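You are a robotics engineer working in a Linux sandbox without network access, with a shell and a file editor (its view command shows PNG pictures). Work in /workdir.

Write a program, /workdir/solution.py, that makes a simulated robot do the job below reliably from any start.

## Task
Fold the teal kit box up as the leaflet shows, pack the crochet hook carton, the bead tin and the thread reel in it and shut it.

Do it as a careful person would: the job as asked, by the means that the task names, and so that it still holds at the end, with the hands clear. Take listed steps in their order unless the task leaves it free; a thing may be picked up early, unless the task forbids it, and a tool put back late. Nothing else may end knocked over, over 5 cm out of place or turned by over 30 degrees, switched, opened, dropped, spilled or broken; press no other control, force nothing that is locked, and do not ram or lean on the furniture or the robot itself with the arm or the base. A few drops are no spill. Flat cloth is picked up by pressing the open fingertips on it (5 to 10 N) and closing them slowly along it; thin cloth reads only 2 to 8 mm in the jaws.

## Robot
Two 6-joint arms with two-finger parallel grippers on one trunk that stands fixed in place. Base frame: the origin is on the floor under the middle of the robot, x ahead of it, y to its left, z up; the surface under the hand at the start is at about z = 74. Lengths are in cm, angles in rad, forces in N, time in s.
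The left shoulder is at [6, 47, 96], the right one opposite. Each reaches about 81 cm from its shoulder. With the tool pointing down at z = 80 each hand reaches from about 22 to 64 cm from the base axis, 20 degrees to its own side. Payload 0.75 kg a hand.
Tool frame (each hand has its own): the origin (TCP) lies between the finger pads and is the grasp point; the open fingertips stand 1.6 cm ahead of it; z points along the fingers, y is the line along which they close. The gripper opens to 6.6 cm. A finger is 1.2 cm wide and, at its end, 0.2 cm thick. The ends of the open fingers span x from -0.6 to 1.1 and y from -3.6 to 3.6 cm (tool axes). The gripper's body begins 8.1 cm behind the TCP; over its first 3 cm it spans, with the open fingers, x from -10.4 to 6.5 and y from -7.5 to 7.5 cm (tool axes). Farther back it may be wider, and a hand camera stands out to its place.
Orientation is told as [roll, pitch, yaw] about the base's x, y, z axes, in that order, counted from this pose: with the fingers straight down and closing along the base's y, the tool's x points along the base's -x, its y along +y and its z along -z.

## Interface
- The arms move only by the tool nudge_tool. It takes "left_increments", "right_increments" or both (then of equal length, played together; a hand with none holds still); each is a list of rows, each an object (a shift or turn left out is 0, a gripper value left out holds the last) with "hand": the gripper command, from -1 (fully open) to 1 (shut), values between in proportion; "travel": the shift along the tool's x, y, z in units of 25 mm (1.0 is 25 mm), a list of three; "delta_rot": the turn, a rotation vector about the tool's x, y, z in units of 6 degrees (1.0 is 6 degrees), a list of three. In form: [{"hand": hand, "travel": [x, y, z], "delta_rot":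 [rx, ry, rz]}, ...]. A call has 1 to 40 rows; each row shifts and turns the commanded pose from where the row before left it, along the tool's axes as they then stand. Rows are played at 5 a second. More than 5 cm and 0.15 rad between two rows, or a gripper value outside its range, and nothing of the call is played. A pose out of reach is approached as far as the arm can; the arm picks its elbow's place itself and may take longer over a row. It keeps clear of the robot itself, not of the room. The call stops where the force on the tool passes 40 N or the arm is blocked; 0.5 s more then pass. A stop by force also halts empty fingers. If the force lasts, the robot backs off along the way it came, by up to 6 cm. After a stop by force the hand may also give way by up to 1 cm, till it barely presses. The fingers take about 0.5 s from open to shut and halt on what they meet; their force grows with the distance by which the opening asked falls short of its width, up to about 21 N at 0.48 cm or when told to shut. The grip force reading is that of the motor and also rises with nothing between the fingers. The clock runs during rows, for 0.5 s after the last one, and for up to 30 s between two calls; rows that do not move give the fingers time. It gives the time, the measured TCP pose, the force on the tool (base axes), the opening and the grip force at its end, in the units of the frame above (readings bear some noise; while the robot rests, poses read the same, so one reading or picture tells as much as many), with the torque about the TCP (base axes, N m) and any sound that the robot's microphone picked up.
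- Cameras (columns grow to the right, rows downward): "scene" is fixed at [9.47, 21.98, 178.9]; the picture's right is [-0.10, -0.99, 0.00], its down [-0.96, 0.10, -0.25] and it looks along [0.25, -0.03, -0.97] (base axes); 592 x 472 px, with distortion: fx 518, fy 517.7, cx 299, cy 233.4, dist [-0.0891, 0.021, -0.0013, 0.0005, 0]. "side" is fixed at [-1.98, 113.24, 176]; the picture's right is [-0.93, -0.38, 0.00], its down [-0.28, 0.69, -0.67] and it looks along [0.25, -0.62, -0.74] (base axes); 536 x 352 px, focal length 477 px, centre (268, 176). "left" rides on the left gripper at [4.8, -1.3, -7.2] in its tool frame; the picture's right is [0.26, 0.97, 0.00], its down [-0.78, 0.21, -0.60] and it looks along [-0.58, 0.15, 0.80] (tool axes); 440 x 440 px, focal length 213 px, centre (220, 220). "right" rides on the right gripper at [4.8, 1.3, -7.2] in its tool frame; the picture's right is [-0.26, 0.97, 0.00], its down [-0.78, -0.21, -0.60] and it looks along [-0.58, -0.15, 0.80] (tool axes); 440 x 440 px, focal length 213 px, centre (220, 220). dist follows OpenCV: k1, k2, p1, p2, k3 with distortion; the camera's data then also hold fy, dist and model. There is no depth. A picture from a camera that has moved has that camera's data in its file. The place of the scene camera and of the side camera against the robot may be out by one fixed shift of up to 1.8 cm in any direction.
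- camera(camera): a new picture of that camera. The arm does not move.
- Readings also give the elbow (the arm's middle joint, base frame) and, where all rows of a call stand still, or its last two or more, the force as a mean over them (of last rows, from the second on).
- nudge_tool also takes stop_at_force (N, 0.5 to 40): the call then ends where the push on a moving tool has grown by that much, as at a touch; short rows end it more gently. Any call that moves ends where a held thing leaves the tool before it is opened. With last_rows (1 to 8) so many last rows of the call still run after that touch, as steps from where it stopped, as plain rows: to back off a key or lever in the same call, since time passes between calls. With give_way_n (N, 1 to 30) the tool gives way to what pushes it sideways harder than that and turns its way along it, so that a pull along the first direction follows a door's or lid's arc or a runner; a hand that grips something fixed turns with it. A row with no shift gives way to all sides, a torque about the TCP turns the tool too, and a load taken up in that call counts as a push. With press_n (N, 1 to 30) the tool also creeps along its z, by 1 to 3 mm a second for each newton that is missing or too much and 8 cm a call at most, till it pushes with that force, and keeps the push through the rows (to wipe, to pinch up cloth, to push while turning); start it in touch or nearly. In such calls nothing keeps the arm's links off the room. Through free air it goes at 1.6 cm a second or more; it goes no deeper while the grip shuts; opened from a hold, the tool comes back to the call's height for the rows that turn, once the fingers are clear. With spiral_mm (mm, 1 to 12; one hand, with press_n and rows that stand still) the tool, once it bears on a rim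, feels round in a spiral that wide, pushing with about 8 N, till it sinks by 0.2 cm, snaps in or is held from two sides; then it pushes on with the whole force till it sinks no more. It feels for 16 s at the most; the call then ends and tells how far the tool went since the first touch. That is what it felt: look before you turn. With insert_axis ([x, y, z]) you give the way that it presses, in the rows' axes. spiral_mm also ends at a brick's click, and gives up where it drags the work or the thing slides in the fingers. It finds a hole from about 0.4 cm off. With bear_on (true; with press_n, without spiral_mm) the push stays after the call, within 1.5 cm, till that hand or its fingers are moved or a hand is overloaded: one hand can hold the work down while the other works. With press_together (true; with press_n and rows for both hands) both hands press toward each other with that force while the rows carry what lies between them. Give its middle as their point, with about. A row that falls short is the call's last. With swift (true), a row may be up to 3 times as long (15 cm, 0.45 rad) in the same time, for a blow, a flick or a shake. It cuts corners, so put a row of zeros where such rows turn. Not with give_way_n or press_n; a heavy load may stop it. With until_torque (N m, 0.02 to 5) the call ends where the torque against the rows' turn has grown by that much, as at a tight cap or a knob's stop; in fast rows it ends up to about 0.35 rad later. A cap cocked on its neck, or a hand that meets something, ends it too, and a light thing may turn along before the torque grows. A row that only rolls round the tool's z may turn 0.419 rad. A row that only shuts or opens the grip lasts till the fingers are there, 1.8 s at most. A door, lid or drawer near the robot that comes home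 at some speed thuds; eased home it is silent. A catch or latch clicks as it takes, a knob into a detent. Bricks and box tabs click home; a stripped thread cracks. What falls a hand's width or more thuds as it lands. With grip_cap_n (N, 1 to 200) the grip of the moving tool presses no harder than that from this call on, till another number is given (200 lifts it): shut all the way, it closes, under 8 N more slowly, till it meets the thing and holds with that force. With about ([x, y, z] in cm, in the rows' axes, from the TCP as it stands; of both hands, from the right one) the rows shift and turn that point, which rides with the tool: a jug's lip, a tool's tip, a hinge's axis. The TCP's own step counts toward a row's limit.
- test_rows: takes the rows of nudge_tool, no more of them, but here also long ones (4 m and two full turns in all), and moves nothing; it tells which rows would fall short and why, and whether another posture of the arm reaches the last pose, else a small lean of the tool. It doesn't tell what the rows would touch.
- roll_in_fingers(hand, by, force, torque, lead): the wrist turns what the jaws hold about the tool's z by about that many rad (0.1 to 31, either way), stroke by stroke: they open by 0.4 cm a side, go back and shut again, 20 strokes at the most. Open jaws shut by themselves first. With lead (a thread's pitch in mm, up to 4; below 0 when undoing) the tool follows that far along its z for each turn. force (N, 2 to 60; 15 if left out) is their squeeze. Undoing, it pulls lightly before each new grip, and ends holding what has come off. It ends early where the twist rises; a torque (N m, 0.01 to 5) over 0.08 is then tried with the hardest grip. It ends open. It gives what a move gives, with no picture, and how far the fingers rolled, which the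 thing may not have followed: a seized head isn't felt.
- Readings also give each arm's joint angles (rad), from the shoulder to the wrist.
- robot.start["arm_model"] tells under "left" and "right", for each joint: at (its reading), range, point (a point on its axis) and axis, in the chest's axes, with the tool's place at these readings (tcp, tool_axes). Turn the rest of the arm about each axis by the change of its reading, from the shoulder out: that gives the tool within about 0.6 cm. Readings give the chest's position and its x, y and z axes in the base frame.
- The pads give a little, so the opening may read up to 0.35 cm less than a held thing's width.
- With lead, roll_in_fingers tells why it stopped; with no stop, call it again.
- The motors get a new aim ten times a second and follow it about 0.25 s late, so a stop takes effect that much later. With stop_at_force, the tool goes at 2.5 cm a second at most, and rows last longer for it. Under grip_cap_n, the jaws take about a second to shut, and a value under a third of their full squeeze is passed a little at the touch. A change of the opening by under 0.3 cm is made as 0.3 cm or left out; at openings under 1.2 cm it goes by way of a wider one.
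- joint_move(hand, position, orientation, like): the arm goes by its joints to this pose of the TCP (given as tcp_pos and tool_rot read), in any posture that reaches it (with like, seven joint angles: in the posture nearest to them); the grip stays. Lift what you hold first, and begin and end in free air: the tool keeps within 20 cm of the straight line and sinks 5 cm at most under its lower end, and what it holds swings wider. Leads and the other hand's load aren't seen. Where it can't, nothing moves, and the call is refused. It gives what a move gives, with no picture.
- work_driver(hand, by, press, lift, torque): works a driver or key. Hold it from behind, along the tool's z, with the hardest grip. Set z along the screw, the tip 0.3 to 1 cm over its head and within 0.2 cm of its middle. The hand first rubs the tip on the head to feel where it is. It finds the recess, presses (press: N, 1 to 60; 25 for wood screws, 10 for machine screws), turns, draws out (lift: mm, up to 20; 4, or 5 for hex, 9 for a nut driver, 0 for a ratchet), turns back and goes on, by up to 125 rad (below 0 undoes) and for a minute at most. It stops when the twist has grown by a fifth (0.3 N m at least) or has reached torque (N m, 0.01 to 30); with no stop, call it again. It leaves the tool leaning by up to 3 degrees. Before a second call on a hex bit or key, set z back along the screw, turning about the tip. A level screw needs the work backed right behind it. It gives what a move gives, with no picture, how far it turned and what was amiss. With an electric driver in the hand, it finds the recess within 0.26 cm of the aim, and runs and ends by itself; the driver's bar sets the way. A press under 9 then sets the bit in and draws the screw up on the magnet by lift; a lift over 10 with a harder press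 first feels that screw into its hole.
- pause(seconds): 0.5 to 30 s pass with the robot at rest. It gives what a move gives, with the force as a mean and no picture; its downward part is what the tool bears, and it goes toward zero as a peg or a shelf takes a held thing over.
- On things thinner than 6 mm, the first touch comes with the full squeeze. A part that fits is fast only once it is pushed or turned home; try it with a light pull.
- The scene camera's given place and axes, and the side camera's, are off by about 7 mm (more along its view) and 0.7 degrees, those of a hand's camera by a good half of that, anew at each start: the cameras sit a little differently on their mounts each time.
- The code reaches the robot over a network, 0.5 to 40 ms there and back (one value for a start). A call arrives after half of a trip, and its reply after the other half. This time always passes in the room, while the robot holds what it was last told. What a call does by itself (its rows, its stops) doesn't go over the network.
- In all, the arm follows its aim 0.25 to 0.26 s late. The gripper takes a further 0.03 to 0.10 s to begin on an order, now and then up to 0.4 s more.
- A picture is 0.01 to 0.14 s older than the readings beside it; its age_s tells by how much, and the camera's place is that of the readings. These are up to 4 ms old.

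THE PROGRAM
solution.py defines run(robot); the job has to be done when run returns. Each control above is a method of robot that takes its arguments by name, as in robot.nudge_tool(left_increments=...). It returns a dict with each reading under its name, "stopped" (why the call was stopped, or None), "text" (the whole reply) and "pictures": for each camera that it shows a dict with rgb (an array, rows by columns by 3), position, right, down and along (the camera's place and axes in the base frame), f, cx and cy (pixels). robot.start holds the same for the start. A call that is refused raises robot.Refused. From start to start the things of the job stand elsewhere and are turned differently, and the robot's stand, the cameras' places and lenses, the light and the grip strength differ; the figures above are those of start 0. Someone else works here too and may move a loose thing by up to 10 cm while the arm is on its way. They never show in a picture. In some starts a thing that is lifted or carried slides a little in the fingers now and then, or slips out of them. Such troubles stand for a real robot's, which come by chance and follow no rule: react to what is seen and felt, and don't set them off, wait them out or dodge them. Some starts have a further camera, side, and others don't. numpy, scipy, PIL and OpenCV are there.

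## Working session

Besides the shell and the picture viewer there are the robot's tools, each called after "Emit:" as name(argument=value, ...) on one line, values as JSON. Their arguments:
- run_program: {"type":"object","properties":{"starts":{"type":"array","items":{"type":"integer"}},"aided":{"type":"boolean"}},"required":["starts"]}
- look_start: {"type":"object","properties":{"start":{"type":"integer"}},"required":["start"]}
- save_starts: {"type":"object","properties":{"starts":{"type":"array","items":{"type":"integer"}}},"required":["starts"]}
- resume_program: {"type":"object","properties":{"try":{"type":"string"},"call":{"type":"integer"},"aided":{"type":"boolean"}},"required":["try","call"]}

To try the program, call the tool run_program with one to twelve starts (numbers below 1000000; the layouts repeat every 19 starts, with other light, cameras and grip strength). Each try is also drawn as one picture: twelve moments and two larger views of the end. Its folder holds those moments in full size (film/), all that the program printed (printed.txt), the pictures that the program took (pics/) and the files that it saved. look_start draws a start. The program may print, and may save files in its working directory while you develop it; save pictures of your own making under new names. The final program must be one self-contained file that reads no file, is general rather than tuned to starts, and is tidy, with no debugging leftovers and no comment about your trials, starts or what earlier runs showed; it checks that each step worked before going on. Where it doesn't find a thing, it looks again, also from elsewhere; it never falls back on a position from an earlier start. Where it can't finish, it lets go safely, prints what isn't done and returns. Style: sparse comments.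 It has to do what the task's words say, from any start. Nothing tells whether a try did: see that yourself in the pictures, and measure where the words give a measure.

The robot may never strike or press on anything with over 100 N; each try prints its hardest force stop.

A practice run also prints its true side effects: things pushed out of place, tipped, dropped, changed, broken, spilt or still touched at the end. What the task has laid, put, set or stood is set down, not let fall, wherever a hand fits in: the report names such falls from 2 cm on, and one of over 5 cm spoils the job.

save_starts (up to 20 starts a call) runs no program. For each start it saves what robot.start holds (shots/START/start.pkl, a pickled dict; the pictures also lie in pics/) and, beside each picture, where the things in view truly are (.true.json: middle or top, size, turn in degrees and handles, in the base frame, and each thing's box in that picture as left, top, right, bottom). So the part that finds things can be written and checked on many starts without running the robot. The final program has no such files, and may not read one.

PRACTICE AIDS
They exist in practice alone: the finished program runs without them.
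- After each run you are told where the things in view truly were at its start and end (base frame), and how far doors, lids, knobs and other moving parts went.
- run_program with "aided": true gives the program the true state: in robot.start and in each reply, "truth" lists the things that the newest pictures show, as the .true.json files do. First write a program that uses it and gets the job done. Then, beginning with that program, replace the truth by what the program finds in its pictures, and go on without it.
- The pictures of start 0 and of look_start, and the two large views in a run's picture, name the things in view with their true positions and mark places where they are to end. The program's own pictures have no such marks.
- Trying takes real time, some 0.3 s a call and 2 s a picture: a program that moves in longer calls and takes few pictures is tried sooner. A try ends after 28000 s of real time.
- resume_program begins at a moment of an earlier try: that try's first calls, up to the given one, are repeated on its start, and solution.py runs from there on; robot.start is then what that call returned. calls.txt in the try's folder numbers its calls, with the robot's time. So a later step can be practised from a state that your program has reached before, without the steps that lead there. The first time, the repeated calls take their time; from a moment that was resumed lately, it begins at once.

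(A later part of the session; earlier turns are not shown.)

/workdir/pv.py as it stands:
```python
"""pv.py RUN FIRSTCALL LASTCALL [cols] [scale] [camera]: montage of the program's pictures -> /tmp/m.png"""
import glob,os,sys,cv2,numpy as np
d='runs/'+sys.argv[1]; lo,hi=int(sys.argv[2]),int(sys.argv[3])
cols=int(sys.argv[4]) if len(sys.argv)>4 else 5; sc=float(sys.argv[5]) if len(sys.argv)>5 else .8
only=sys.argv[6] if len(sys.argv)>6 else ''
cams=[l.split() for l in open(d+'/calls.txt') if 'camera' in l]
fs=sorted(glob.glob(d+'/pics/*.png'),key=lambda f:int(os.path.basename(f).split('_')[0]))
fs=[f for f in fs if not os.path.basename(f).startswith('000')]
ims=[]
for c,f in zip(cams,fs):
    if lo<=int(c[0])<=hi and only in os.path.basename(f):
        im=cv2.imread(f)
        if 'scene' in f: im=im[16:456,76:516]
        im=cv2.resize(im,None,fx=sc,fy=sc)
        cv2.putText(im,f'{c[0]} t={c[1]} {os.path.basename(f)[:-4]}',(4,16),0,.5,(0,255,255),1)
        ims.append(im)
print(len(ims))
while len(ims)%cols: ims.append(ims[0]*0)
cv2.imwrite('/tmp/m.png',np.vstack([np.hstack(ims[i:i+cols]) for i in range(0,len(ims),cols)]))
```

```bash
cd /workdir && grep -n "glare\|surveys" solution.py | cut -c1-150 && python3 - <<'EOF'
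import cv2, numpy as np
fs = [(128, 'shots/128/pics/000_scene.png')] + [(k, f'shots/{k}/pics/000_scene.png') for k in range(200, 260)]
ims = []
for k, f in fs:
    im = cv2.resize(cv2.imread(f), (178, 142), interpolation=cv2.INTER_AREA)
    cv2.putText(im, str(k), (3, 14), 0, .5, (0, 255, 255), 1); ims.append(im)
while len(ims) % 9: ims.append(ims[0] * 0)
cv2.imwrite('/tmp/m.png', np.vstack([np.hstack(ims[i:i + 9]) for i in range(0, len(ims), 9)]))
EOF
```

```text
257:    """An undistorted picture, with where it is teal and where neither the robot nor glare hides the view."""
270:        glare = (np.minimum(g, b) > np.maximum(r + 12, 215)) & (self.teal < .9)
271:        self.known = 1 - np.float32(cv2.dilate(cv2.morphologyEx(np.uint8(dark | glare), cv2.MORPH_OPEN, disc(7)), disc(7)))
988:        self.things, self.set_down, self.surveys = {}, set(), 0
1018:        self.surveys += 1
1021:            for pose in survey_poses(hand, box, self.surveys):
```

View /tmp/m.png

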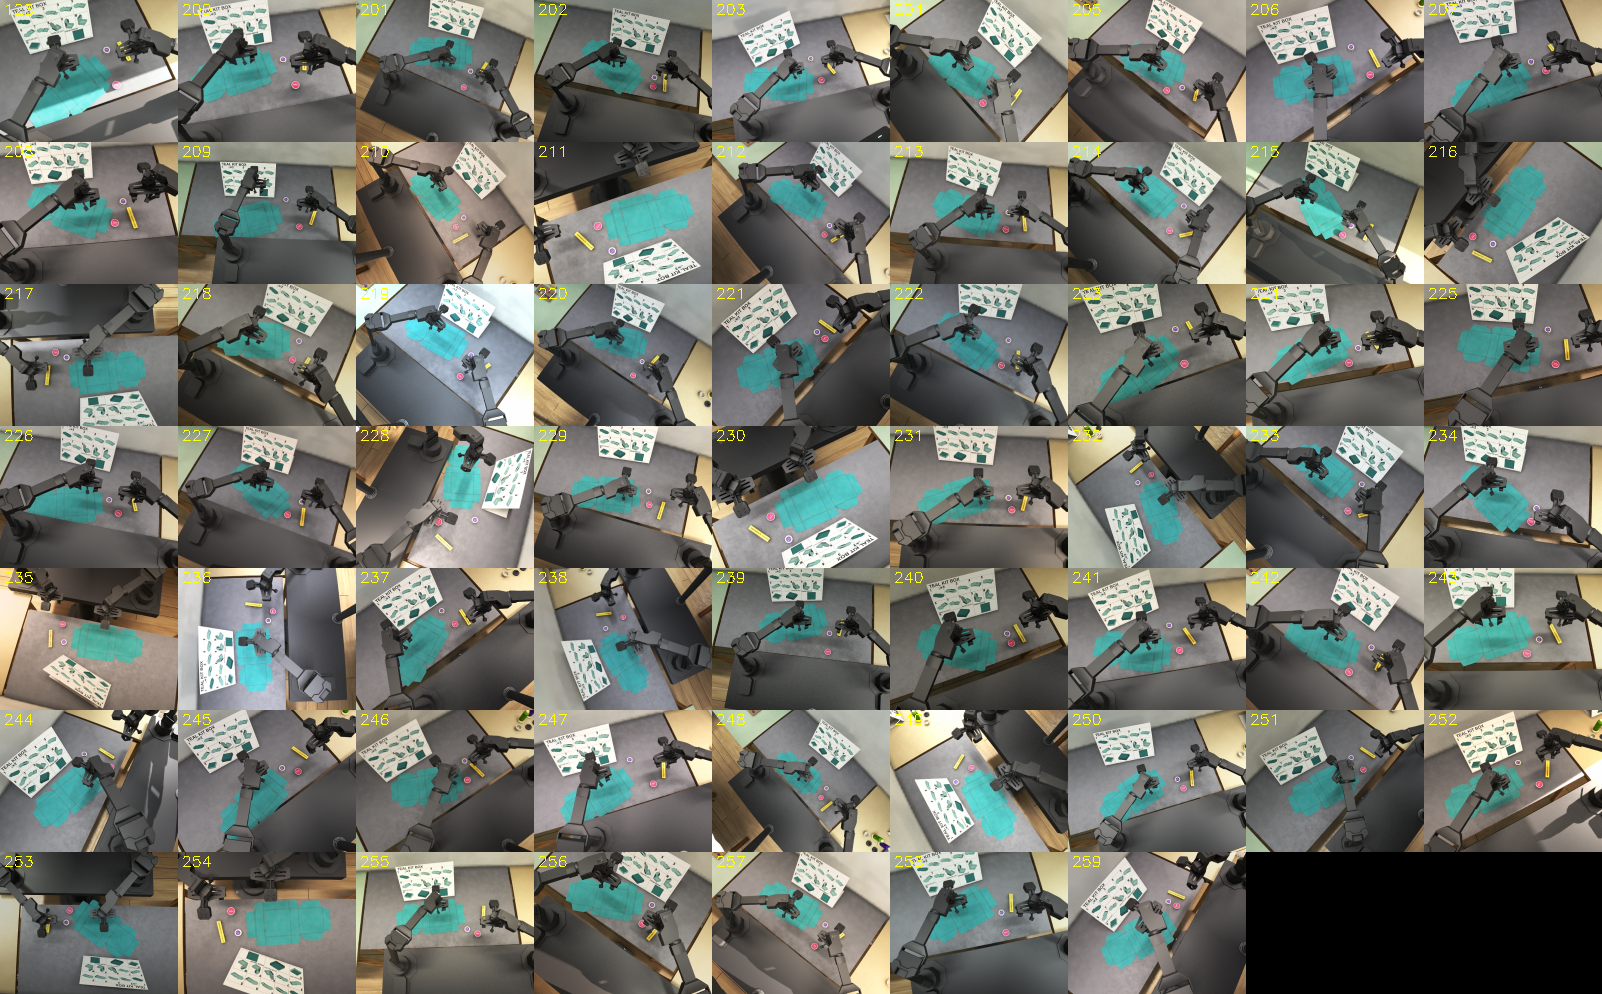

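Emit:
run_program(starts=[128,215,219,236,249,235,210,228,254,252])

```text
start 128: the program ran to its end; ended at 264 s after 114 calls; force stops 0; side effects: none; picture: runs/080_start128/film.png
truly, at the start (base frame, cm): teal kit box middle [34.4, 15.1, 74.1], turned 22.0 degrees; crochet hook carton middle [45.4, -18.4, 74.8], turned 8.0 degrees; teal kit box inside top [34.4, 15.2, 74.2], turned 22.0 degrees; bead tin middle [26.7, -6.0, 74.9], turned -105.0 degrees; thread reel middle [49.6, -8.3, 74.9], turned -97.0 degrees; teal kit box right side middle [45.0, 19.2, 74.1], turned to -0.0 degrees (shut 90.0, open 0.0); teal kit box back wall middle [30.3, 25.5, 74.1], turned to -0.0 degrees (shut 90.0, open 0.0); teal kit box right back ear middle [40.9, 29.5, 74.1], turned to 0.0 degrees (shut 90.0, open 0.0); teal kit box inner wall middle [40.7, -0.8, 74.1], turned to -0.0 degrees (shut 90.0, open 0.0); teal kit box left front ear middle [28.0, 0.6, 74.1], turned to -0.0 degrees (shut 90.0, open 0.0); teal kit box front wall middle [38.5, 4.7, 74.1], turned to -0.0 degrees (shut 90.0, open 0.0); teal kit box left side middle [23.9, 10.9, 74.1], turned to 0.0 degrees (shut 90.0, open 0.0); teal kit box wall top middle [39.6, 1.9, 74.1], turned to -0.0 degrees (shut 90.0, open 0.0); teal kit box right front ear middle [49.0, 8.8, 74.1], turned to -0.0 degrees (shut 90.0, open 0.0); teal kit box left back ear middle [19.9, 21.3, 74.1], turned to 0.0 degrees (shut 90.0, open 0.0); teal kit box lid middle [26.4, 35.5, 74.1], turned to -0.0 degrees (shut 90.0, open 0.0)
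truly, at the end (base frame, cm): teal kit box middle [34.4, 15.1, 74.1], turned 22.0 degrees; crochet hook carton middle [45.4, -18.4, 74.8], turned 8.0 degrees; teal kit box inside top [34.4, 15.2, 74.2], turned 22.0 degrees; bead tin middle [26.7, -6.0, 74.9], turned -105.0 degrees; thread reel middle [49.6, -8.3, 74.9], turned -97.0 degrees; teal kit box lid flap middle [22.6, 45.2, 74.1], turned to 0.0 degrees (shut 90.0, open 0.0); teal kit box right lid wing middle [35.9, 39.7, 74.1], turned to 0.0 degrees (shut 90.0, open 0.0); teal kit box lid middle [26.4, 35.5, 74.1], turned to -0.0 degrees (shut 90.0, open 0.0); teal kit box left lid wing middle [16.6, 32.0, 74.1], turned to 0.0 degrees (shut 90.0, open 0.0); teal kit box right back ear middle [40.9, 29.5, 74.1], turned to 0.0 degrees (shut 90.0, open 0.0); teal kit box back wall middle [30.3, 25.5, 74.1], turned to -0.0 degrees (shut 90.0, open 0.0); teal kit box left back ear middle [19.9, 21.3, 74.1], turned to 0.0 degrees (shut 90.0, open 0.0); small bead cup middle [44.0, -68.5, 75.3], turned -90.0 degrees; teal kit box right side middle [45.0, 19.2, 74.1], turned to -0.0 degrees (shut 90.0, open 0.0); teal kit box left side middle [23.9, 10.9, 74.1], turned to 0.0 degrees (shut 90.0, open 0.0); cone seat middle [40.0, -78.0, 75.1], turned -90.0 degrees
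truly, parts that move: teal kit box right side turns from 90 (shut) to 0 (open) degrees: -0 at the start, -0 to -0 on the way, -0 at the end; teal kit box back wall turns from 90 (shut) to 0 (open) degrees: -0 at the start, -0 to -0 on the way, -0 at the end; teal kit box right back ear turns from 90 (shut) to 0 (open) degrees: 0 at the start, 0 to 0 on the way, 0 at the end; teal kit box inner wall turns from 90 (shut) to 0 (open) degrees: -0 at the start, -0 to -0 on the way, -0 at the end; teal kit box left front ear turns from 90 (shut) to 0 (open) degrees: -0 at the start, -0 to -0 on the way, -0 at the end; teal kit box front wall turns from 90 (shut) to 0 (open) degrees: -0 at the start, -0 to -0 on the way, -0 at the end; teal kit box left side turns from 90 (shut) to 0 (open) degrees: 0 at the start, 0 to 0 on the way, 0 at the end; teal kit box wall top turns from 90 (shut) to 0 (open) degrees: -0 at the start, -0 to -0 on the way, -0 at the end
Stopped, as the tin cannot be seen. Not done: make room, fold the sides, crease the inner wall, make room in front, fold the front ears, lock the front wall, fold the back ears, fold the wings, fold the flap, raise the back wall, pack the things, shut the lid.

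start 215: the program ran to its end; ended at 983 s after 578 calls; force stops 4, the hardest at 46 N; side effects: none; picture: runs/080_start215/film.png
truly, at the start (base frame, cm): teal kit box middle [38.8, 19.3, 74.1], turned -35.0 degrees; crochet hook carton middle [39.6, -18.6, 74.8], turned -3.0 degrees; teal kit box inside top [38.8, 19.4, 74.2], turned -35.0 degrees; bead tin middle [29.3, -2.3, 74.9], turned -103.0 degrees; thread reel middle [38.6, -4.8, 74.9], turned -60.0 degrees; teal kit box right front ear middle [41.7, 3.7, 74.1], turned to -0.0 degrees (shut 90.0, open 0.0); teal kit box inner wall middle [29.1, 5.3, 74.1], turned to -0.0 degrees (shut 90.0, open 0.0); teal kit box wall top middle [30.7, 7.7, 74.1], turned to -0.0 degrees (shut 90.0, open 0.0); teal kit box front wall middle [32.4, 10.1, 74.1], turned to -0.0 degrees (shut 90.0, open 0.0); teal kit box left side middle [29.5, 25.7, 74.1], turned to -0.0 degrees (shut 90.0, open 0.0); teal kit box right side middle [48.1, 12.8, 74.1], turned to -0.0 degrees (shut 90.0, open 0.0); teal kit box left back ear middle [35.9, 34.8, 74.1], turned to 0.0 degrees (shut 90.0, open 0.0); teal kit box back wall middle [45.1, 28.4, 74.1], turned to -0.0 degrees (shut 90.0, open 0.0); teal kit box left front ear middle [23.1, 16.6, 74.1], turned to -0.0 degrees (shut 90.0, open 0.0); teal kit box right back ear middle [54.4, 22.0, 74.1], turned to 0.0 degrees (shut 90.0, open 0.0); teal kit box left lid wing middle [43.0, 43.6, 74.1], turned to 0.0 degrees (shut 90.0, open 0.0)
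truly, at the end (base frame, cm): teal kit box middle [39.4, -2.4, 74.1], turned 1.0 degrees; crochet hook carton middle [39.2, 0.9, 75.0], turned 1.0 degrees; teal kit box inside top [39.4, -2.3, 74.2], turned 1.0 degrees; bead tin middle [35.7, -4.6, 75.1], turned -147.0 degrees; thread reel middle [43.1, -4.6, 75.1], turned -37.0 degrees; teal kit box wall top middle [39.5, -10.7, 79.5], turned to 95.0 degrees (shut 90.0, open 0.0); teal kit box left front ear middle [33.9, -10.7, 76.8], turned to 89.6 degrees (shut 90.0, open 0.0); teal kit box front wall middle [39.5, -10.9, 76.8], turned to 89.5 degrees (shut 90.0, open 0.0); teal kit box inner wall middle [39.5, -10.4, 76.8], turned to 84.2 degrees (shut 90.0, open 0.0); teal kit box lid flap middle [39.5, -10.0, 76.6], turned to 86.0 degrees (shut 90.0, open 0.0); cone seat middle [45.0, -78.0, 75.1], turned -90.0 degrees; teal kit box right front ear middle [45.2, -10.6, 76.8], turned to 89.6 degrees (shut 90.0, open 0.0); teal kit box left back ear middle [33.6, 5.8, 76.8], turned to 89.5 degrees (shut 90.0, open 0.0); lime thread cone middle [54.0, -77.0, 79.9], turned -90.0 degrees; teal kit box back wall middle [39.3, 6.1, 76.8], turned to 88.2 degrees (shut 90.0, open 0.0)
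truly, parts that move: teal kit box right front ear turns from 90 (shut) to 0 (open) degrees: -0 at the start, -59.1 to 157.8 on the way, 89.6 at the end; teal kit box inner wall turns from 90 (shut) to 0 (open) degrees: -0 at the start, -0.1 to 133.6 on the way, 84.2 at the end; teal kit box wall top turns from 90 (shut) to 0 (open) degrees: -0 at the start, -0.1 to 96.4 on the way, 95 at the end; teal kit box front wall turns from 90 (shut) to 0 (open) degrees: -0 at the start, -0.2 to 90.6 on the way, 89.5 at the end; teal kit box left side turns from 90 (shut) to 0 (open) degrees: -0 at the start, -0 to 150.5 on the way, 89.8 at the end; teal kit box right side turns from 90 (shut) to 0 (open) degrees: -0 at the start, -0 to 157.1 on the way, 89.8 at the end; teal kit box left back ear turns from 90 (shut) to 0 (open) degrees: 0 at the start, -28.6 to 90.1 on the way, 89.5 at the end; teal kit box back wall turns from 90 (shut) to 0 (open) degrees: -0 at the start, -16.8 to 90.5 on the way, 88.2 at the end

start 219: the program ran to its end; ended at 1100 s after 659 calls; force stops 1, the hardest at 40 N; side effects: none; picture: runs/080_start219/film.png
truly, at the start (base frame, cm): teal kit box middle [47.3, 21.6, 74.1], turned 9.0 degrees; crochet hook carton middle [46.5, -18.3, 74.8], turned -16.0 degrees; teal kit box inside top [47.3, 21.7, 74.2], turned 9.0 degrees; bead tin middle [31.2, -8.3, 74.9], turned -99.0 degrees; thread reel middle [49.9, -4.6, 74.9], turned -127.0 degrees; teal kit box left side middle [36.1, 19.8, 74.1], turned to -0.0 degrees (shut 90.0, open 0.0); teal kit box left back ear middle [34.4, 30.8, 74.1], turned to 0.0 degrees (shut 90.0, open 0.0); teal kit box back wall middle [45.5, 32.6, 74.1], turned to -0.0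 degrees (shut 90.0, open 0.0); teal kit box front wall middle [49.1, 10.6, 74.1], turned to -0.0 degrees (shut 90.0, open 0.0); teal kit box left front ear middle [37.9, 8.8, 74.1], turned to -0.0 degrees (shut 90.0, open 0.0); teal kit box wall top middle [49.5, 7.7, 74.1], turned to -0.0 degrees (shut 90.0, open 0.0); teal kit box right side middle [58.5, 23.4, 74.1], turned to -0.0 degrees (shut 90.0, open 0.0); teal kit box right back ear middle [56.7, 34.3, 74.1], turned to 0.0 degrees (shut 90.0, open 0.0); teal kit box inner wall middle [50.0, 4.8, 74.1], turned to -0.0 degrees (shut 90.0, open 0.0); teal kit box lid middle [43.8, 43.3, 74.1], turned to 0.0 degrees (shut 90.0, open 0.0); teal kit box left lid wing middle [33.5, 42.0, 74.1], turned to 0.0 degrees (shut 90.0, open 0.0)
truly, at the end (base frame, cm): teal kit box middle [38.4, -0.3, 74.1], turned -1.0 degrees; crochet hook carton middle [38.5, 2.8, 75.0], turned 0.0 degrees; teal kit box inside top [38.4, -0.1, 74.2], turned -1.0 degrees; bead tin middle [34.7, -2.5, 75.1], turned -118.0 degrees; thread reel middle [42.2, -2.6, 75.1], turned -124.0 degrees; small bead cup middle [44.0, -68.5, 75.3], turned -90.0 degrees; teal kit box wall top middle [38.4, -8.5, 79.5], turned to 94.8 degrees (shut 90.0, open 0.0); teal kit box left front ear middle [32.7, -8.4, 76.8], turned to 89.6 degrees (shut 90.0, open 0.0); teal kit box left back ear middle [32.8, 8.0, 76.8], turned to 89.5 degrees (shut 90.0, open 0.0); cone seat middle [40.0, -78.0, 75.1], turned -90.0 degrees; teal kit box front wall middle [38.4, -8.7, 76.8], turned to 89.5 degrees (shut 90.0, open 0.0); teal kit box back wall middle [38.5, 8.3, 76.8], turned to 87.9 degrees (shut 90.0, open 0.0); teal kit box inner wall middle [38.4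, -8.2, 76.8], turned to 84.4 degrees (shut 90.0, open 0.0); teal kit box lid flap middle [38.4, -7.9, 76.6], turned to 85.7 degrees (shut 90.0, open 0.0); teal kit box right front ear middle [44.0, -8.6, 76.8], turned to 89.6 degrees (shut 90.0, open 0.0); teal kit box right back ear middle [44.2, 7.9, 76.8], turned to 89.5 degrees (shut 90.0, open 0.0)
truly, parts that move: teal kit box left side turns from 90 (shut) to 0 (open) degrees: -0 at the start, -0 to 157.4 on the way, 89.7 at the end; teal kit box left back ear turns from 90 (shut) to 0 (open) degrees: 0 at the start, -58.4 to 91.8 on the way, 89.5 at the end; teal kit box back wall turns from 90 (shut) to 0 (open) degrees: -0 at the start, -5.8 to 90.5 on the way, 87.9 at the end; teal kit box front wall turns from 90 (shut) to 0 (open) degrees: -0 at the start, -0.2 to 90.6 on the way, 89.5 at the end; teal kit box left front ear turns from 90 (shut) to 0 (open) degrees: -0 at the start, -58.5 to 160.3 on the way, 89.6 at the end; teal kit box wall top turns from 90 (shut) to 0 (open) degrees: -0 at the start, -0.1 to 96.2 on the way, 94.8 at the end; teal kit box right side turns from 90 (shut) to 0 (open) degrees: -0 at the start, -0 to 153.4 on the way, 89.7 at the end; teal kit box right back ear turns from 90 (shut) to 0 (open) degrees: 0 at the start, -41.3 to 90.6 on the way, 89.5 at the end

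start 236: the program ran to its end; ended at 992 s after 551 calls; force stops 1, the hardest at 41 N; side effects: none; picture: runs/080_start236/film.png
truly, at the start (base frame, cm): teal kit box middle [44.6, 20.3, 74.1], turned 4.0 degrees; crochet hook carton middle [44.6, -14.8, 74.8], turned -8.0 degrees; teal kit box inside top [44.6, 20.4, 74.2], turned 4.0 degrees; bead tin middle [28.6, -8.7, 74.9], turned -98.0 degrees; thread reel middle [32.6, -1.0, 74.9], turned -67.0 degrees; teal kit box left side middle [33.3, 19.5, 74.1], turned to -0.0 degrees (shut 90.0, open 0.0); teal kit box left back ear middle [32.5, 30.5, 74.1], turned to 0.0 degrees (shut 90.0, open 0.0); teal kit box left front ear middle [34.2, 8.3, 74.1], turned to -0.0 degrees (shut 90.0, open 0.0); teal kit box back wall middle [43.7, 31.5, 74.1], turned to -0.0 degrees (shut 90.0, open 0.0); teal kit box front wall middle [45.5, 9.2, 74.1], turned to -0.0 degrees (shut 90.0, open 0.0); teal kit box wall top middle [45.7, 6.3, 74.1], turned to -0.0 degrees (shut 90.0, open 0.0); teal kit box right side middle [55.9, 21.2, 74.1], turned to -0.0 degrees (shut 90.0, open 0.0); teal kit box inner wall middle [45.9, 3.4, 74.1], turned to -0.0 degrees (shut 90.0, open 0.0); teal kit box right back ear middle [55.0, 32.3, 74.1], turned to 0.0 degrees (shut 90.0, open 0.0); teal kit box left lid wing middle [32.5, 41.8, 74.1], turned to 0.0 degrees (shut 90.0, open 0.0); teal kit box right front ear middle [56.7, 10.1, 74.1], turned to -0.0 degrees (shut 90.0, open 0.0)
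truly, at the end (base frame, cm): teal kit box middle [39.2, -1.3, 74.1], turned 1.0 degrees; crochet hook carton middle [39.2, 1.8, 75.0], turned 1.0 degrees; teal kit box inside top [39.2, -1.1, 74.2], turned 1.0 degrees; bead tin middle [35.3, -3.6, 75.1], turned -142.0 degrees; thread reel middle [43.1, -3.6, 75.1], turned -67.0 degrees; teal kit box wall top middle [39.3, -9.5, 79.5], turned to 94.9 degrees (shut 90.0, open 0.0); teal kit box left front ear middle [33.6, -9.6, 76.8], turned to 89.6 degrees (shut 90.0, open 0.0); cone seat middle [40.0, -78.0, 75.1], turned -90.0 degrees; teal kit box front wall middle [39.3, -9.7, 76.8], turned to 89.5 degrees (shut 90.0, open 0.0); lime thread cone middle [49.0, -77.0, 79.9], turned -90.0 degrees; teal kit box inner wall middle [39.3, -9.2, 76.8], turned to 84.3 degrees (shut 90.0, open 0.0); teal kit box left back ear middle [33.4, 6.9, 76.8], turned to 89.5 degrees (shut 90.0, open 0.0); teal kit box lid flap middle [39.3, -8.9, 76.6], turned to 85.6 degrees (shut 90.0, open 0.0); teal kit box back wall middle [39.1, 7.3, 76.8], turned to 87.9 degrees (shut 90.0, open 0.0); teal kit box right front ear middle [44.9, -9.4, 76.8], turned to 89.6 degrees (shut 90.0, open 0.0)
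truly, parts that move: teal kit box left side turns from 90 (shut) to 0 (open) degrees: -0 at the start, -0 to 151.2 on the way, 89.8 at the end; teal kit box left back ear turns from 90 (shut) to 0 (open) degrees: 0 at the start, -31.5 to 91.3 on the way, 89.5 at the end; teal kit box left front ear turns from 90 (shut) to 0 (open) degrees: -0 at the start, -31.6 to 161.9 on the way, 89.6 at the end; teal kit box back wall turns from 90 (shut) to 0 (open) degrees: -0 at the start, -8.2 to 90.5 on the way, 87.9 at the end; teal kit box front wall turns from 90 (shut) to 0 (open) degrees: -0 at the start, -0.2 to 90.6 on the way, 89.5 at the end; teal kit box wall top turns from 90 (shut) to 0 (open) degrees: -0 at the start, -0.1 to 96.3 on the way, 94.9 at the end; teal kit box right side turns from 90 (shut) to 0 (open) degrees: -0 at the start, -0 to 157.3 on the way, 89.8 at the end; teal kit box inner wall turns from 90 (shut) to 0 (open) degrees: -0 at the start, -0.4 to 134.2 on the way, 84.3 at the end

start 249: the program ran to its end; ended at 1036 s after 589 calls; force stops 4, the hardest at 44 N; side effects: none; picture: runs/080_start249/film.png
truly, at the start (base frame, cm): teal kit box middle [46.5, 6.9, 74.1], turned -5.0 degrees; crochet hook carton middle [48.7, -27.4, 74.8], turned 29.0 degrees; teal kit box inside top [46.5, 7.0, 74.2], turned -5.0 degrees; bead tin middle [43.2, -17.1, 74.9], turned -57.0 degrees; thread reel middle [59.7, -13.8, 74.9], turned -64.0 degrees; teal kit box left side middle [35.2, 7.9, 74.1], turned to -0.0 degrees (shut 90.0, open 0.0); teal kit box left back ear middle [36.2, 18.9, 74.1], turned to 0.0 degrees (shut 90.0, open 0.0); teal kit box left front ear middle [34.3, -3.2, 74.1], turned to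 -0.0 degrees (shut 90.0, open 0.0); teal kit box back wall middle [47.5, 18.1, 74.1], turned to -0.0 degrees (shut 90.0, open 0.0); teal kit box inner wall middle [45.1, -10.0, 74.1], turned to -0.0 degrees (shut 90.0, open 0.0); teal kit box front wall middle [45.6, -4.2, 74.1], turned to -0.0 degrees (shut 90.0, open 0.0); teal kit box wall top middle [45.3, -7.1, 74.1], turned to -0.0 degrees (shut 90.0, open 0.0); teal kit box left lid wing middle [38.0, 30.1, 74.1], turned to 0.0 degrees (shut 90.0, open 0.0); teal kit box lid middle [48.4, 28.8, 74.1], turned to 0.0 degrees (shut 90.0, open 0.0); teal kit box right side middle [57.8, 6.0, 74.1], turned to -0.0 degrees (shut 90.0, open 0.0); teal kit box right back ear middle [58.7, 17.0, 74.1], turned to 0.0 degrees (shut 90.0, open 0.0)
truly, at the end (base frame, cm): teal kit box middle [41.3, -1.7, 74.1], turned 1.0 degrees; crochet hook carton middle [40.7, 1.6, 75.0], turned 1.0 degrees; teal kit box inside top [41.3, -1.6, 74.2], turned 1.0 degrees; bead tin middle [37.4, -3.9, 75.1], turned -79.0 degrees; thread reel middle [44.9, -3.9, 75.1], turned -17.0 degrees; teal kit box wall top middle [41.4, -9.9, 79.5], turned to 94.8 degrees (shut 90.0, open 0.0); teal kit box left front ear middle [35.8, -10.1, 76.8], turned to 89.6 degrees (shut 90.0, open 0.0); teal kit box front wall middle [41.4, -10.2, 76.8], turned to 89.5 degrees (shut 90.0, open 0.0); teal kit box inner wall middle [41.4, -9.7, 76.8], turned to 84.4 degrees (shut 90.0, open 0.0); teal kit box lid flap middle [41.4, -9.3, 76.8], turned to 86.4 degrees (shut 90.0, open 0.0); teal kit box left back ear middle [35.4, 6.4, 76.8], turned to 89.5 degrees (shut 90.0, open 0.0); teal kit box back wall middle [41.1, 6.9, 76.8], turned to 87.8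 degrees (shut 90.0, open 0.0); teal kit box right front ear middle [47.1, -9.8, 76.8], turned to 89.6 degrees (shut 90.0, open 0.0)
truly, parts that move: teal kit box left side turns from 90 (shut) to 0 (open) degrees: -0 at the start, -0 to 160.5 on the way, 89.8 at the end; teal kit box left back ear turns from 90 (shut) to 0 (open) degrees: 0 at the start, -69.2 to 93 on the way, 89.5 at the end; teal kit box left front ear turns from 90 (shut) to 0 (open) degrees: -0 at the start, -69.3 to 159.9 on the way, 89.6 at the end; teal kit box back wall turns from 90 (shut) to 0 (open) degrees: -0 at the start, -10.4 to 90.5 on the way, 87.8 at the end; teal kit box inner wall turns from 90 (shut) to 0 (open) degrees: -0 at the start, -0.9 to 140.9 on the way, 84.4 at the end; teal kit box front wall turns from 90 (shut) to 0 (open) degrees: -0 at the start, -0.2 to 90.6 on the way, 89.5 at the end; teal kit box wall top turns from 90 (shut) to 0 (open) degrees: -0 at the start, -0.4 to 96.3 on the way, 94.8 at the end; teal kit box left lid wing turns from 90 (shut) to 0 (open) degrees: 0 at the start, 0 to 160.1 on the way, 92.5 at the end

start 235: the program ran to its end; ended at 992 s after 569 calls; force stops 3, the hardest at 42 N; side effects: none; picture: runs/080_start235/film.png
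truly, at the start (base frame, cm): teal kit box middle [45.0, 18.6, 74.1], turned 3.0 degrees; crochet hook carton middle [50.2, -17.2, 74.8], turned 13.0 degrees; teal kit box inside top [44.9, 18.7, 74.2], turned 3.0 degrees; bead tin middle [37.2, -10.7, 74.9], turned -88.0 degrees; thread reel middle [50.9, -6.4, 74.9], turned -121.0 degrees; teal kit box left side middle [33.7, 17.9, 74.1], turned to -0.0 degrees (shut 90.0, open 0.0); teal kit box left back ear middle [33.0, 29.0, 74.1], turned to 0.0 degrees (shut 90.0, open 0.0); teal kit box back wall middle [44.3, 29.7, 74.1], turned to -0.0 degrees (shut 90.0, open 0.0); teal kit box left front ear middle [34.4, 6.8, 74.1], turned to -0.0 degrees (shut 90.0, open 0.0); teal kit box front wall middle [45.6, 7.4, 74.1], turned to -0.0 degrees (shut 90.0, open 0.0); teal kit box left lid wing middle [33.2, 40.2, 74.1], turned to 0.0 degrees (shut 90.0, open 0.0); teal kit box inner wall middle [46.0, 1.6, 74.1], turned to -0.0 degrees (shut 90.0, open 0.0); teal kit box wall top middle [45.8, 4.5, 74.1], turned to -0.0 degrees (shut 90.0, open 0.0); teal kit box right side middle [56.2, 19.3, 74.1], turned to -0.0 degrees (shut 90.0, open 0.0); teal kit box lid middle [43.6, 40.5, 74.1], turned to 0.0 degrees (shut 90.0, open 0.0); teal kit box right back ear middle [55.5, 30.3, 74.1], turned to 0.0 degrees (shut 90.0, open 0.0)
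truly, at the end (base frame, cm): teal kit box middle [39.1, -0.6, 74.1], turned 0.0 degrees; crochet hook carton middle [39.1, 2.3, 75.0], turned 0.0 degrees; teal kit box inside top [39.1, -0.4, 74.2], turned 0.0 degrees; bead tin middle [35.3, -2.8, 75.1], turned -110.0 degrees; thread reel middle [42.7, -2.9, 75.1], turned -72.0 degrees; teal kit box wall top middle [39.1, -8.8, 79.5], turned to 94.8 degrees (shut 90.0, open 0.0); teal kit box left front ear middle [33.4, -8.8, 76.8], turned to 89.6 degrees (shut 90.0, open 0.0); teal kit box left back ear middle [33.3, 7.7, 76.8], turned to 89.5 degrees (shut 90.0, open 0.0); teal kit box front wall middle [39.1, -9.0, 76.8], turned to 89.5 degrees (shut 90.0, open 0.0); teal kit box back wall middle [39.1, 8.0, 76.8], turned to 87.9 degrees (shut 90.0, open 0.0); teal kit box inner wall middle [39.1, -8.5, 76.8], turned to 84.4 degrees (shut 90.0, open 0.0); teal kit box lid flap middle [39.1, -8.2, 76.8], turned to 86.4 degrees (shut 90.0, open 0.0); teal kit box right front ear middle [44.8, -8.8, 76.8], turned to 89.6 degrees (shut 90.0, open 0.0)
truly, parts that move: teal kit box left side turns from 90 (shut) to 0 (open) degrees: -0 at the start, -0 to 156.1 on the way, 89.7 at the end; teal kit box left back ear turns from 90 (shut) to 0 (open) degrees: 0 at the start, -52.9 to 94.3 on the way, 89.5 at the end; teal kit box back wall turns from 90 (shut) to 0 (open) degrees: -0 at the start, -6.2 to 90.5 on the way, 87.9 at the end; teal kit box left front ear turns from 90 (shut) to 0 (open) degrees: -0 at the start, -53 to 159.5 on the way, 89.6 at the end; teal kit box front wall turns from 90 (shut) to 0 (open) degrees: -0 at the start, -0.2 to 90.6 on the way, 89.5 at the end; teal kit box left lid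 wing turns from 90 (shut) to 0 (open) degrees: 0 at the start, 0 to 156.7 on the way, 91.1 at the end; teal kit box inner wall turns from 90 (shut) to 0 (open) degrees: -0 at the start, -0.2 to 141.4 on the way, 84.4 at the end; teal kit box wall top turns from 90 (shut) to 0 (open) degrees: -0 at the start, -0.2 to 96.2 on the way, 94.8 at the end

start 210: the program ran to its end; ended at 1089 s after 645 calls; force stops 4, the hardest at 40 N; side effects: none; picture: runs/080_start210/film.png
truly, at the start (base frame, cm): teal kit box middle [35.8, 16.9, 74.1], turned 11.0 degrees; crochet hook carton middle [33.2, -21.2, 74.8], turned -4.0 degrees; teal kit box inside top [35.8, 17.0, 74.2], turned 11.0 degrees; bead tin middle [35.0, -11.1, 74.9], turned -81.0 degrees; thread reel middle [45.2, -8.0, 74.9], turned -93.0 degrees; teal kit box right side middle [46.9, 19.0, 74.1], turned to -0.0 degrees (shut 90.0, open 0.0); teal kit box back wall middle [33.7, 27.9, 74.1], turned to -0.0 degrees (shut 90.0, open 0.0); teal kit box front wall middle [37.9, 5.9, 74.1], turned to -0.0 degrees (shut 90.0, open 0.0); teal kit box left side middle [24.7, 14.8, 74.1], turned to -0.0 degrees (shut 90.0, open 0.0); teal kit box right back ear middle [44.8, 29.9, 74.1], turned to 0.0 degrees (shut 90.0, open 0.0); teal kit box wall top middle [38.4, 3.0, 74.1], turned to -0.0 degrees (shut 90.0, open 0.0); teal kit box right front ear middle [49.0, 8.0, 74.1], turned to -0.0 degrees (shut 90.0, open 0.0); teal kit box left back ear middle [22.7, 25.7, 74.1], turned to 0.0 degrees (shut 90.0, open 0.0); teal kit box left front ear middle [26.8, 3.8, 74.1], turned to -0.0 degrees (shut 90.0, open 0.0); teal kit box inner wall middle [39.0, 0.2, 74.1], turned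 to -0.0 degrees (shut 90.0, open 0.0); teal kit box lid middle [31.7, 38.5, 74.1], turned to 0.0 degrees (shut 90.0, open 0.0)
truly, at the end (base frame, cm): teal kit box middle [38.8, -2.6, 74.1], turned -1.0 degrees; crochet hook carton middle [38.5, 0.9, 75.0], turned -1.0 degrees; teal kit box inside top [38.8, -2.5, 74.2], turned -1.0 degrees; bead tin middle [34.7, -4.7, 75.1], turned -105.0 degrees; thread reel middle [42.5, -5.0, 75.1], turned -71.0 degrees; small bead cup middle [44.0, -68.5, 75.3], turned -90.0 degrees; teal kit box wall top middle [38.7, -10.9, 79.5], turned to 94.8 degrees (shut 90.0, open 0.0); teal kit box left front ear middle [33.0, -10.8, 76.8], turned to 89.6 degrees (shut 90.0, open 0.0); teal kit box front wall middle [38.7, -11.1, 76.8], turned to 89.5 degrees (shut 90.0, open 0.0); teal kit box inner wall middle [38.7, -10.6, 76.8], turned to 84.4 degrees (shut 90.0, open 0.0); teal kit box lid flap middle [38.7, -10.2, 76.8], turned to 86.3 degrees (shut 90.0, open 0.0); cone seat middle [40.0, -78.0, 75.1], turned -90.0 degrees; lime thread cone middle [49.0, -77.0, 79.9], turned -90.0 degrees; teal kit box right front ear middle [44.4, -10.9, 76.8], turned to 89.6 degrees (shut 90.0, open 0.0); teal kit box left back ear middle [33.1, 5.7, 76.8], turned to 89.5 degrees (shut 90.0, open 0.0); teal kit box back wall middle [38.9, 5.9, 76.8], turned to 87.8 degrees (shut 90.0, open 0.0)
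truly, parts that move: teal kit box right side turns from 90 (shut) to 0 (open) degrees: -0 at the start, -0 to 157.8 on the way, 89.7 at the end; teal kit box back wall turns from 90 (shut) to 0 (open) degrees: -0 at the start, -15.5 to 90.5 on the way, 87.8 at the end; teal kit box front wall turns from 90 (shut) to 0 (open) degrees: -0 at the start, -0.2 to 90.6 on the way, 89.5 at the end; teal kit box left side turns from 90 (shut) to 0 (open) degrees: -0 at the start, -0 to 152.9 on the way, 89.7 at the end; teal kit box right back ear turns from 90 (shut) to 0 (open) degrees: 0 at the start, -59.4 to 90.9 on the way, 89.5 at the end; teal kit box wall top turns from 90 (shut) to 0 (open) degrees: -0 at the start, -0.1 to 96.2 on the way, 94.8 at the end; teal kit box right front ear turns from 90 (shut) to 0 (open) degrees: -0 at the start, -59.5 to 158.7 on the way, 89.6 at the end; teal kit box left back ear turns from 90 (shut) to 0 (open) degrees: 0 at the start, -43.9 to 91.1 on the way, 89.5 at the end

start 228: the program ran to its end; ended at 1083 s after 606 calls; force stops 1, the hardest at 40 N; side effects: none; picture: runs/080_start228/film.png
truly, at the start (base frame, cm): teal kit box middle [35.3, 33.7, 74.1], turned 17.0 degrees; crochet hook carton middle [38.2, -11.5, 74.8], turned -20.0 degrees; teal kit box inside top [35.3, 33.8, 74.2], turned 17.0 degrees; bead tin middle [29.8, -0.2, 74.9], turned -77.0 degrees; thread reel middle [52.9, 10.4, 74.9], turned -125.0 degrees; teal kit box left front ear middle [27.9, 19.7, 74.1], turned to -0.0 degrees (shut 90.0, open 0.0); teal kit box front wall middle [38.7, 23.1, 74.1], turned to -0.0 degrees (shut 90.0, open 0.0); teal kit box inner wall middle [40.4, 17.5, 74.1], turned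 to -0.0 degrees (shut 90.0, open 0.0); teal kit box left side middle [24.6, 30.3, 74.1], turned to -0.0 degrees (shut 90.0, open 0.0); teal kit box wall top middle [39.6, 20.2, 74.1], turned to -0.0 degrees (shut 90.0, open 0.0); teal kit box right side middle [46.1, 37.1, 74.1], turned to -0.0 degrees (shut 90.0, open 0.0); teal kit box back wall middle [32.0, 44.4, 74.1], turned to -0.0 degrees (shut 90.0, open 0.0); teal kit box right front ear middle [49.4, 26.4, 74.1], turned to -0.0 degrees (shut 90.0, open 0.0); teal kit box left back ear middle [21.3, 40.9, 74.1], turned to 0.0 degrees (shut 90.0, open 0.0); teal kit box right back ear middle [42.8, 47.7, 74.1], turned to 0.0 degrees (shut 90.0, open 0.0); kit box leaflet middle [64.5, 41.2, 87.3], turned -90.0 degrees
truly, at the end (base frame, cm): teal kit box middle [38.6, -1.0, 74.1], turned -2.0 degrees; crochet hook carton middle [38.8, 2.3, 75.0], turned -2.0 degrees; teal kit box inside top [38.6, -0.9, 74.2], turned -2.0 degrees; bead tin middle [34.8, -3.2, 75.1], turned -123.0 degrees; thread reel middle [42.7, -3.6, 75.1], turned 144.0 degrees; small bead cup middle [44.0, -58.5, 75.3], turned -90.0 degrees; cone seat middle [40.0, -68.0, 75.1], turned -90.0 degrees; lime thread cone middle [49.0, -67.0, 79.9], turned -90.0 degrees; kit box leaflet middle [65.6, 41.3, 87.3], turned -90.0 degrees; cone seat middle [40.0, -77.0, 75.1], turned -90.0 degrees; teal kit box wall top middle [38.4, -9.3, 79.5], turned to 94.8 degrees (shut 90.0, open 0.0); teal kit box left front ear middle [32.7, -9.1, 76.8], turned to 89.6 degrees (shut 90.0, open 0.0); violet thread cone middle [49.0, -77.0, 79.9], turned -90.0 degrees; teal kit box front wall middle [38.4, -9.5, 76.8], turned to 89.5 degrees (shut 90.0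, open 0.0); teal kit box inner wall middle [38.4, -9.0, 76.8], turned to 84.4 degrees (shut 90.0, open 0.0); teal kit box left back ear middle [33.1, 7.4, 76.8], turned to 89.5 degrees (shut 90.0, open 0.0)
truly, parts that move: teal kit box left front ear turns from 90 (shut) to 0 (open) degrees: -0 at the start, -56.4 to 160.6 on the way, 89.6 at the end; teal kit box front wall turns from 90 (shut) to 0 (open) degrees: -0 at the start, -0.4 to 90.6 on the way, 89.5 at the end; teal kit box inner wall turns from 90 (shut) to 0 (open) degrees: -0 at the start, -0.1 to 139.8 on the way, 84.4 at the end; teal kit box left side turns from 90 (shut) to 0 (open) degrees: -0 at the start, -0 to 156.9 on the way, 89.8 at the end; teal kit box wall top turns from 90 (shut) to 0 (open) degrees: -0 at the start, -0.9 to 96.3 on the way, 94.8 at the end; teal kit box right side turns from 90 (shut) to 0 (open) degrees: -0 at the start, -0 to 152.1 on the way, 89.7 at the end; teal kit box back wall turns from 90 (shut) to 0 (open) degrees: -0 at the start, -11.3 to 90.5 on the way, 87.9 at the end; teal kit box right front ear turns from 90 (shut) to 0 (open) degrees: -0 at the start, -40.8 to 158.6 on the way, 89.6 at the end

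start 254: the program ran to its end; ended at 996 s after 593 calls; force stops 0; side effects: none; picture: runs/080_start254/film.png
truly, at the start (base frame, cm): teal kit box middle [45.0, 18.6, 74.1], turned 3.0 degrees; crochet hook carton middle [50.2, -17.2, 74.8], turned 13.0 degrees; teal kit box inside top [45.0, 18.7, 74.2], turned 3.0 degrees; bead tin middle [37.2, -10.7, 74.9], turned -88.0 degrees; thread reel middle [50.9, -6.4, 74.9], turned -121.0 degrees; teal kit box left side middle [33.7, 17.9, 74.1], turned to -0.0 degrees (shut 90.0, open 0.0); teal kit box left front ear middle [34.4, 6.7, 74.1], turned to -0.0 degrees (shut 90.0, open 0.0); teal kit box inner wall middle [46.0, 1.6, 74.1], turned to -0.0 degrees (shut 90.0, open 0.0); teal kit box wall top middle [45.8, 4.5, 74.1], turned to -0.0 degrees (shut 90.0, open 0.0); teal kit box left back ear middle [33.0, 29.0, 74.1], turned to 0.0 degrees (shut 90.0, open 0.0); teal kit box front wall middle [45.6, 7.4, 74.1], turned to -0.0 degrees (shut 90.0, open 0.0); teal kit box back wall middle [44.3, 29.7, 74.1], turned to -0.0 degrees (shut 90.0, open 0.0); teal kit box left lid wing middle [33.2, 40.2, 74.1], turned to 0.0 degrees (shut 90.0, open 0.0); teal kit box right front ear middle [56.9, 8.1, 74.1], turned to -0.0 degrees (shut 90.0, open 0.0); teal kit box right side middle [56.3, 19.2, 74.1], turned to -0.0 degrees (shut 90.0, open 0.0)
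truly, at the end (base frame, cm): teal kit box middle [39.2, -0.5, 74.1], turned 0.0 degrees; crochet hook carton middle [39.3, 2.5, 75.0], turned -1.0 degrees; teal kit box inside top [39.2, -0.4, 74.2], turned 0.0 degrees; bead tin middle [35.6, -2.9, 75.1], turned -111.0 degrees; thread reel middle [43.1, -2.8, 75.1], turned -72.0 degrees; teal kit box wall top middle [39.2, -8.8, 79.5], turned to 95.3 degrees (shut 90.0, open 0.0); small bead cup middle [54.0, -68.5, 75.3], turned -90.0 degrees; teal kit box left front ear middle [33.5, -8.8, 76.8], turned to 89.6 degrees (shut 90.0, open 0.0); teal kit box left back ear middle [33.5, 7.7, 76.8], turned to 89.5 degrees (shut 90.0, open 0.0); teal kit box front wall middle [39.2, -9.0, 76.8], turned to 89.5 degrees (shut 90.0, open 0.0); teal kit box back wall middle [39.3, 8.0, 76.8], turned to 87.9 degrees (shut 90.0, open 0.0); teal kit box inner wall middle [39.2, -8.5, 76.8], turned to 83.9 degrees (shut 90.0, open 0.0); teal kit box lid flap middle [39.2, -8.1, 76.6], turned to 85.7 degrees (shut 90.0, open 0.0); teal kit box right front ear middle [44.9, -8.8, 76.8], turned to 89.6 degrees (shut 90.0, open 0.0)
truly, parts that move: teal kit box left side turns from 90 (shut) to 0 (open) degrees: -0 at the start, -0 to 152.9 on the way, 89.8 at the end; teal kit box left front ear turns from 90 (shut) to 0 (open) degrees: -0 at the start, -39.4 to 161.2 on the way, 89.6 at the end; teal kit box inner wall turns from 90 (shut) to 0 (open) degrees: -0 at the start, -0.8 to 127.1 on the way, 83.9 at the end; teal kit box wall top turns from 90 (shut) to 0 (open) degrees: -0 at the start, -0.1 to 96.3 on the way, 95.3 at the end; teal kit box left back ear turns from 90 (shut) to 0 (open) degrees: 0 at the start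, -39.3 to 92.5 on the way, 89.5 at the end; teal kit box front wall turns from 90 (shut) to 0 (open) degrees: -0 at the start, -0.2 to 90.6 on the way, 89.5 at the end; teal kit box back wall turns from 90 (shut) to 0 (open) degrees: -0 at the start, -15.1 to 90.5 on the way, 87.9 at the end; teal kit box left lid wing turns from 90 (shut) to 0 (open) degrees: 0 at the start, 0 to 157 on the way, 90.7 at the end

start 252: the program ran to its end; ended at 1001 s after 591 calls; force stops 1, the hardest at 40 N; side effects: none; picture: runs/080_start252/film.png
truly, at the start (base frame, cm): teal kit box middle [46.8, 6.6, 74.1], turned -1.0 degrees; crochet hook carton middle [41.3, -33.9, 74.8], turned -35.0 degrees; teal kit box inside top [46.8, 6.7, 74.2], turned -1.0 degrees; bead tin middle [33.6, -22.1, 74.9], turned -60.0 degrees; thread reel middle [55.9, -17.4, 74.9], turned -78.0 degrees; teal kit box left side middle [35.5, 6.8, 74.1], turned to -0.0 degrees (shut 90.0, open 0.0); teal kit box left back ear middle [35.7, 17.9, 74.1], turned to 0.0 degrees (shut 90.0, open 0.0); teal kit box left front ear middle [35.3, -4.3, 74.1], turned to -0.0 degrees (shut 90.0, open 0.0); teal kit box inner wall middle [46.4, -10.4, 74.1], turned to -0.0 degrees (shut 90.0, open 0.0); teal kit box back wall middle [47.0, 17.8, 74.1], turned to -0.0 degrees (shut 90.0, open 0.0); teal kit box front wall middle [46.6, -4.6, 74.1], turned to -0.0 degrees (shut 90.0, open 0.0); teal kit box wall top middle [46.5, -7.5, 74.1], turned to -0.0 degrees (shut 90.0, open 0.0); teal kit box left lid wing middle [36.8, 29.1, 74.1], turned to 0.0 degrees (shut 90.0, open 0.0); teal kit box right side middle [58.1, 6.4, 74.1], turned to -0.0 degrees (shut 90.0, open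 0.0); teal kit box lid middle [47.2, 28.6, 74.1], turned to 0.0 degrees (shut 90.0, open 0.0); teal kit box right back ear middle [58.3, 17.5, 74.1], turned to 0.0 degrees (shut 90.0, open 0.0)
truly, at the end (base frame, cm): teal kit box middle [39.4, -0.2, 74.1], turned 1.0 degrees; crochet hook carton middle [39.1, 3.2, 75.0], turned 0.0 degrees; teal kit box inside top [39.4, -0.1, 74.2], turned 1.0 degrees; bead tin middle [35.3, -2.4, 75.1], turned -106.0 degrees; thread reel middle [42.9, -2.3, 75.1], turned -33.0 degrees; teal kit box wall top middle [39.5, -8.5, 79.5], turned to 94.8 degrees (shut 90.0, open 0.0); teal kit box left front ear middle [33.8, -8.5, 76.8], turned to 89.6 degrees (shut 90.0, open 0.0); teal kit box front wall middle [39.5, -8.7, 76.8], turned to 89.5 degrees (shut 90.0, open 0.0); teal kit box inner wall middle [39.5, -8.2, 76.8], turned to 84.4 degrees (shut 90.0, open 0.0); teal kit box left back ear middle [33.5, 7.9, 76.8], turned to 89.5 degrees (shut 90.0, open 0.0); teal kit box lid flap middle [39.5, -7.9, 76.6], turned to 85.8 degrees (shut 90.0, open 0.0); teal kit box back wall middle [39.3, 8.3, 76.8], turned to 88.0 degrees (shut 90.0, open 0.0); teal kit box right front ear middle [45.1, -8.4, 76.7], turned to 89.6 degrees (shut 90.0, open 0.0)
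truly, parts that move: teal kit box left side turns from 90 (shut) to 0 (open) degrees: -0 at the start, -0 to 155.4 on the way, 89.8 at the end; teal kit box left back ear turns from 90 (shut) to 0 (open) degrees: 0 at the start, -50.8 to 90.2 on the way, 89.5 at the end; teal kit box left front ear turns from 90 (shut) to 0 (open) degrees: -0 at the start, -50.8 to 159 on the way, 89.6 at the end; teal kit box inner wall turns from 90 (shut) to 0 (open) degrees: -0 at the start, -0.1 to 137.7 on the way, 84.4 at the end; teal kit box back wall turns from 90 (shut) to 0 (open) degrees: -0 at the start, -17.3 to 90.5 on the way, 88 at the end; teal kit box front wall turns from 90 (shut) to 0 (open) degrees: -0 at the start, -0.2 to 90.6 on the way, 89.5 at the end; teal kit box wall top turns from 90 (shut) to 0 (open) degrees: -0 at the start, -0.1 to 96.4 on the way, 94.8 at the end; teal kit box left lid wing turns from 90 (shut) to 0 (open) degrees: 0 at the start, 0 to 160.4 on the way, 92.4 at the end
```

```bash
cd /workdir && python3 pv.py 080_start128 40 75 5 0.7; grep camera runs/080_start128/calls.txt | wc -l
```

```text
15
45
```

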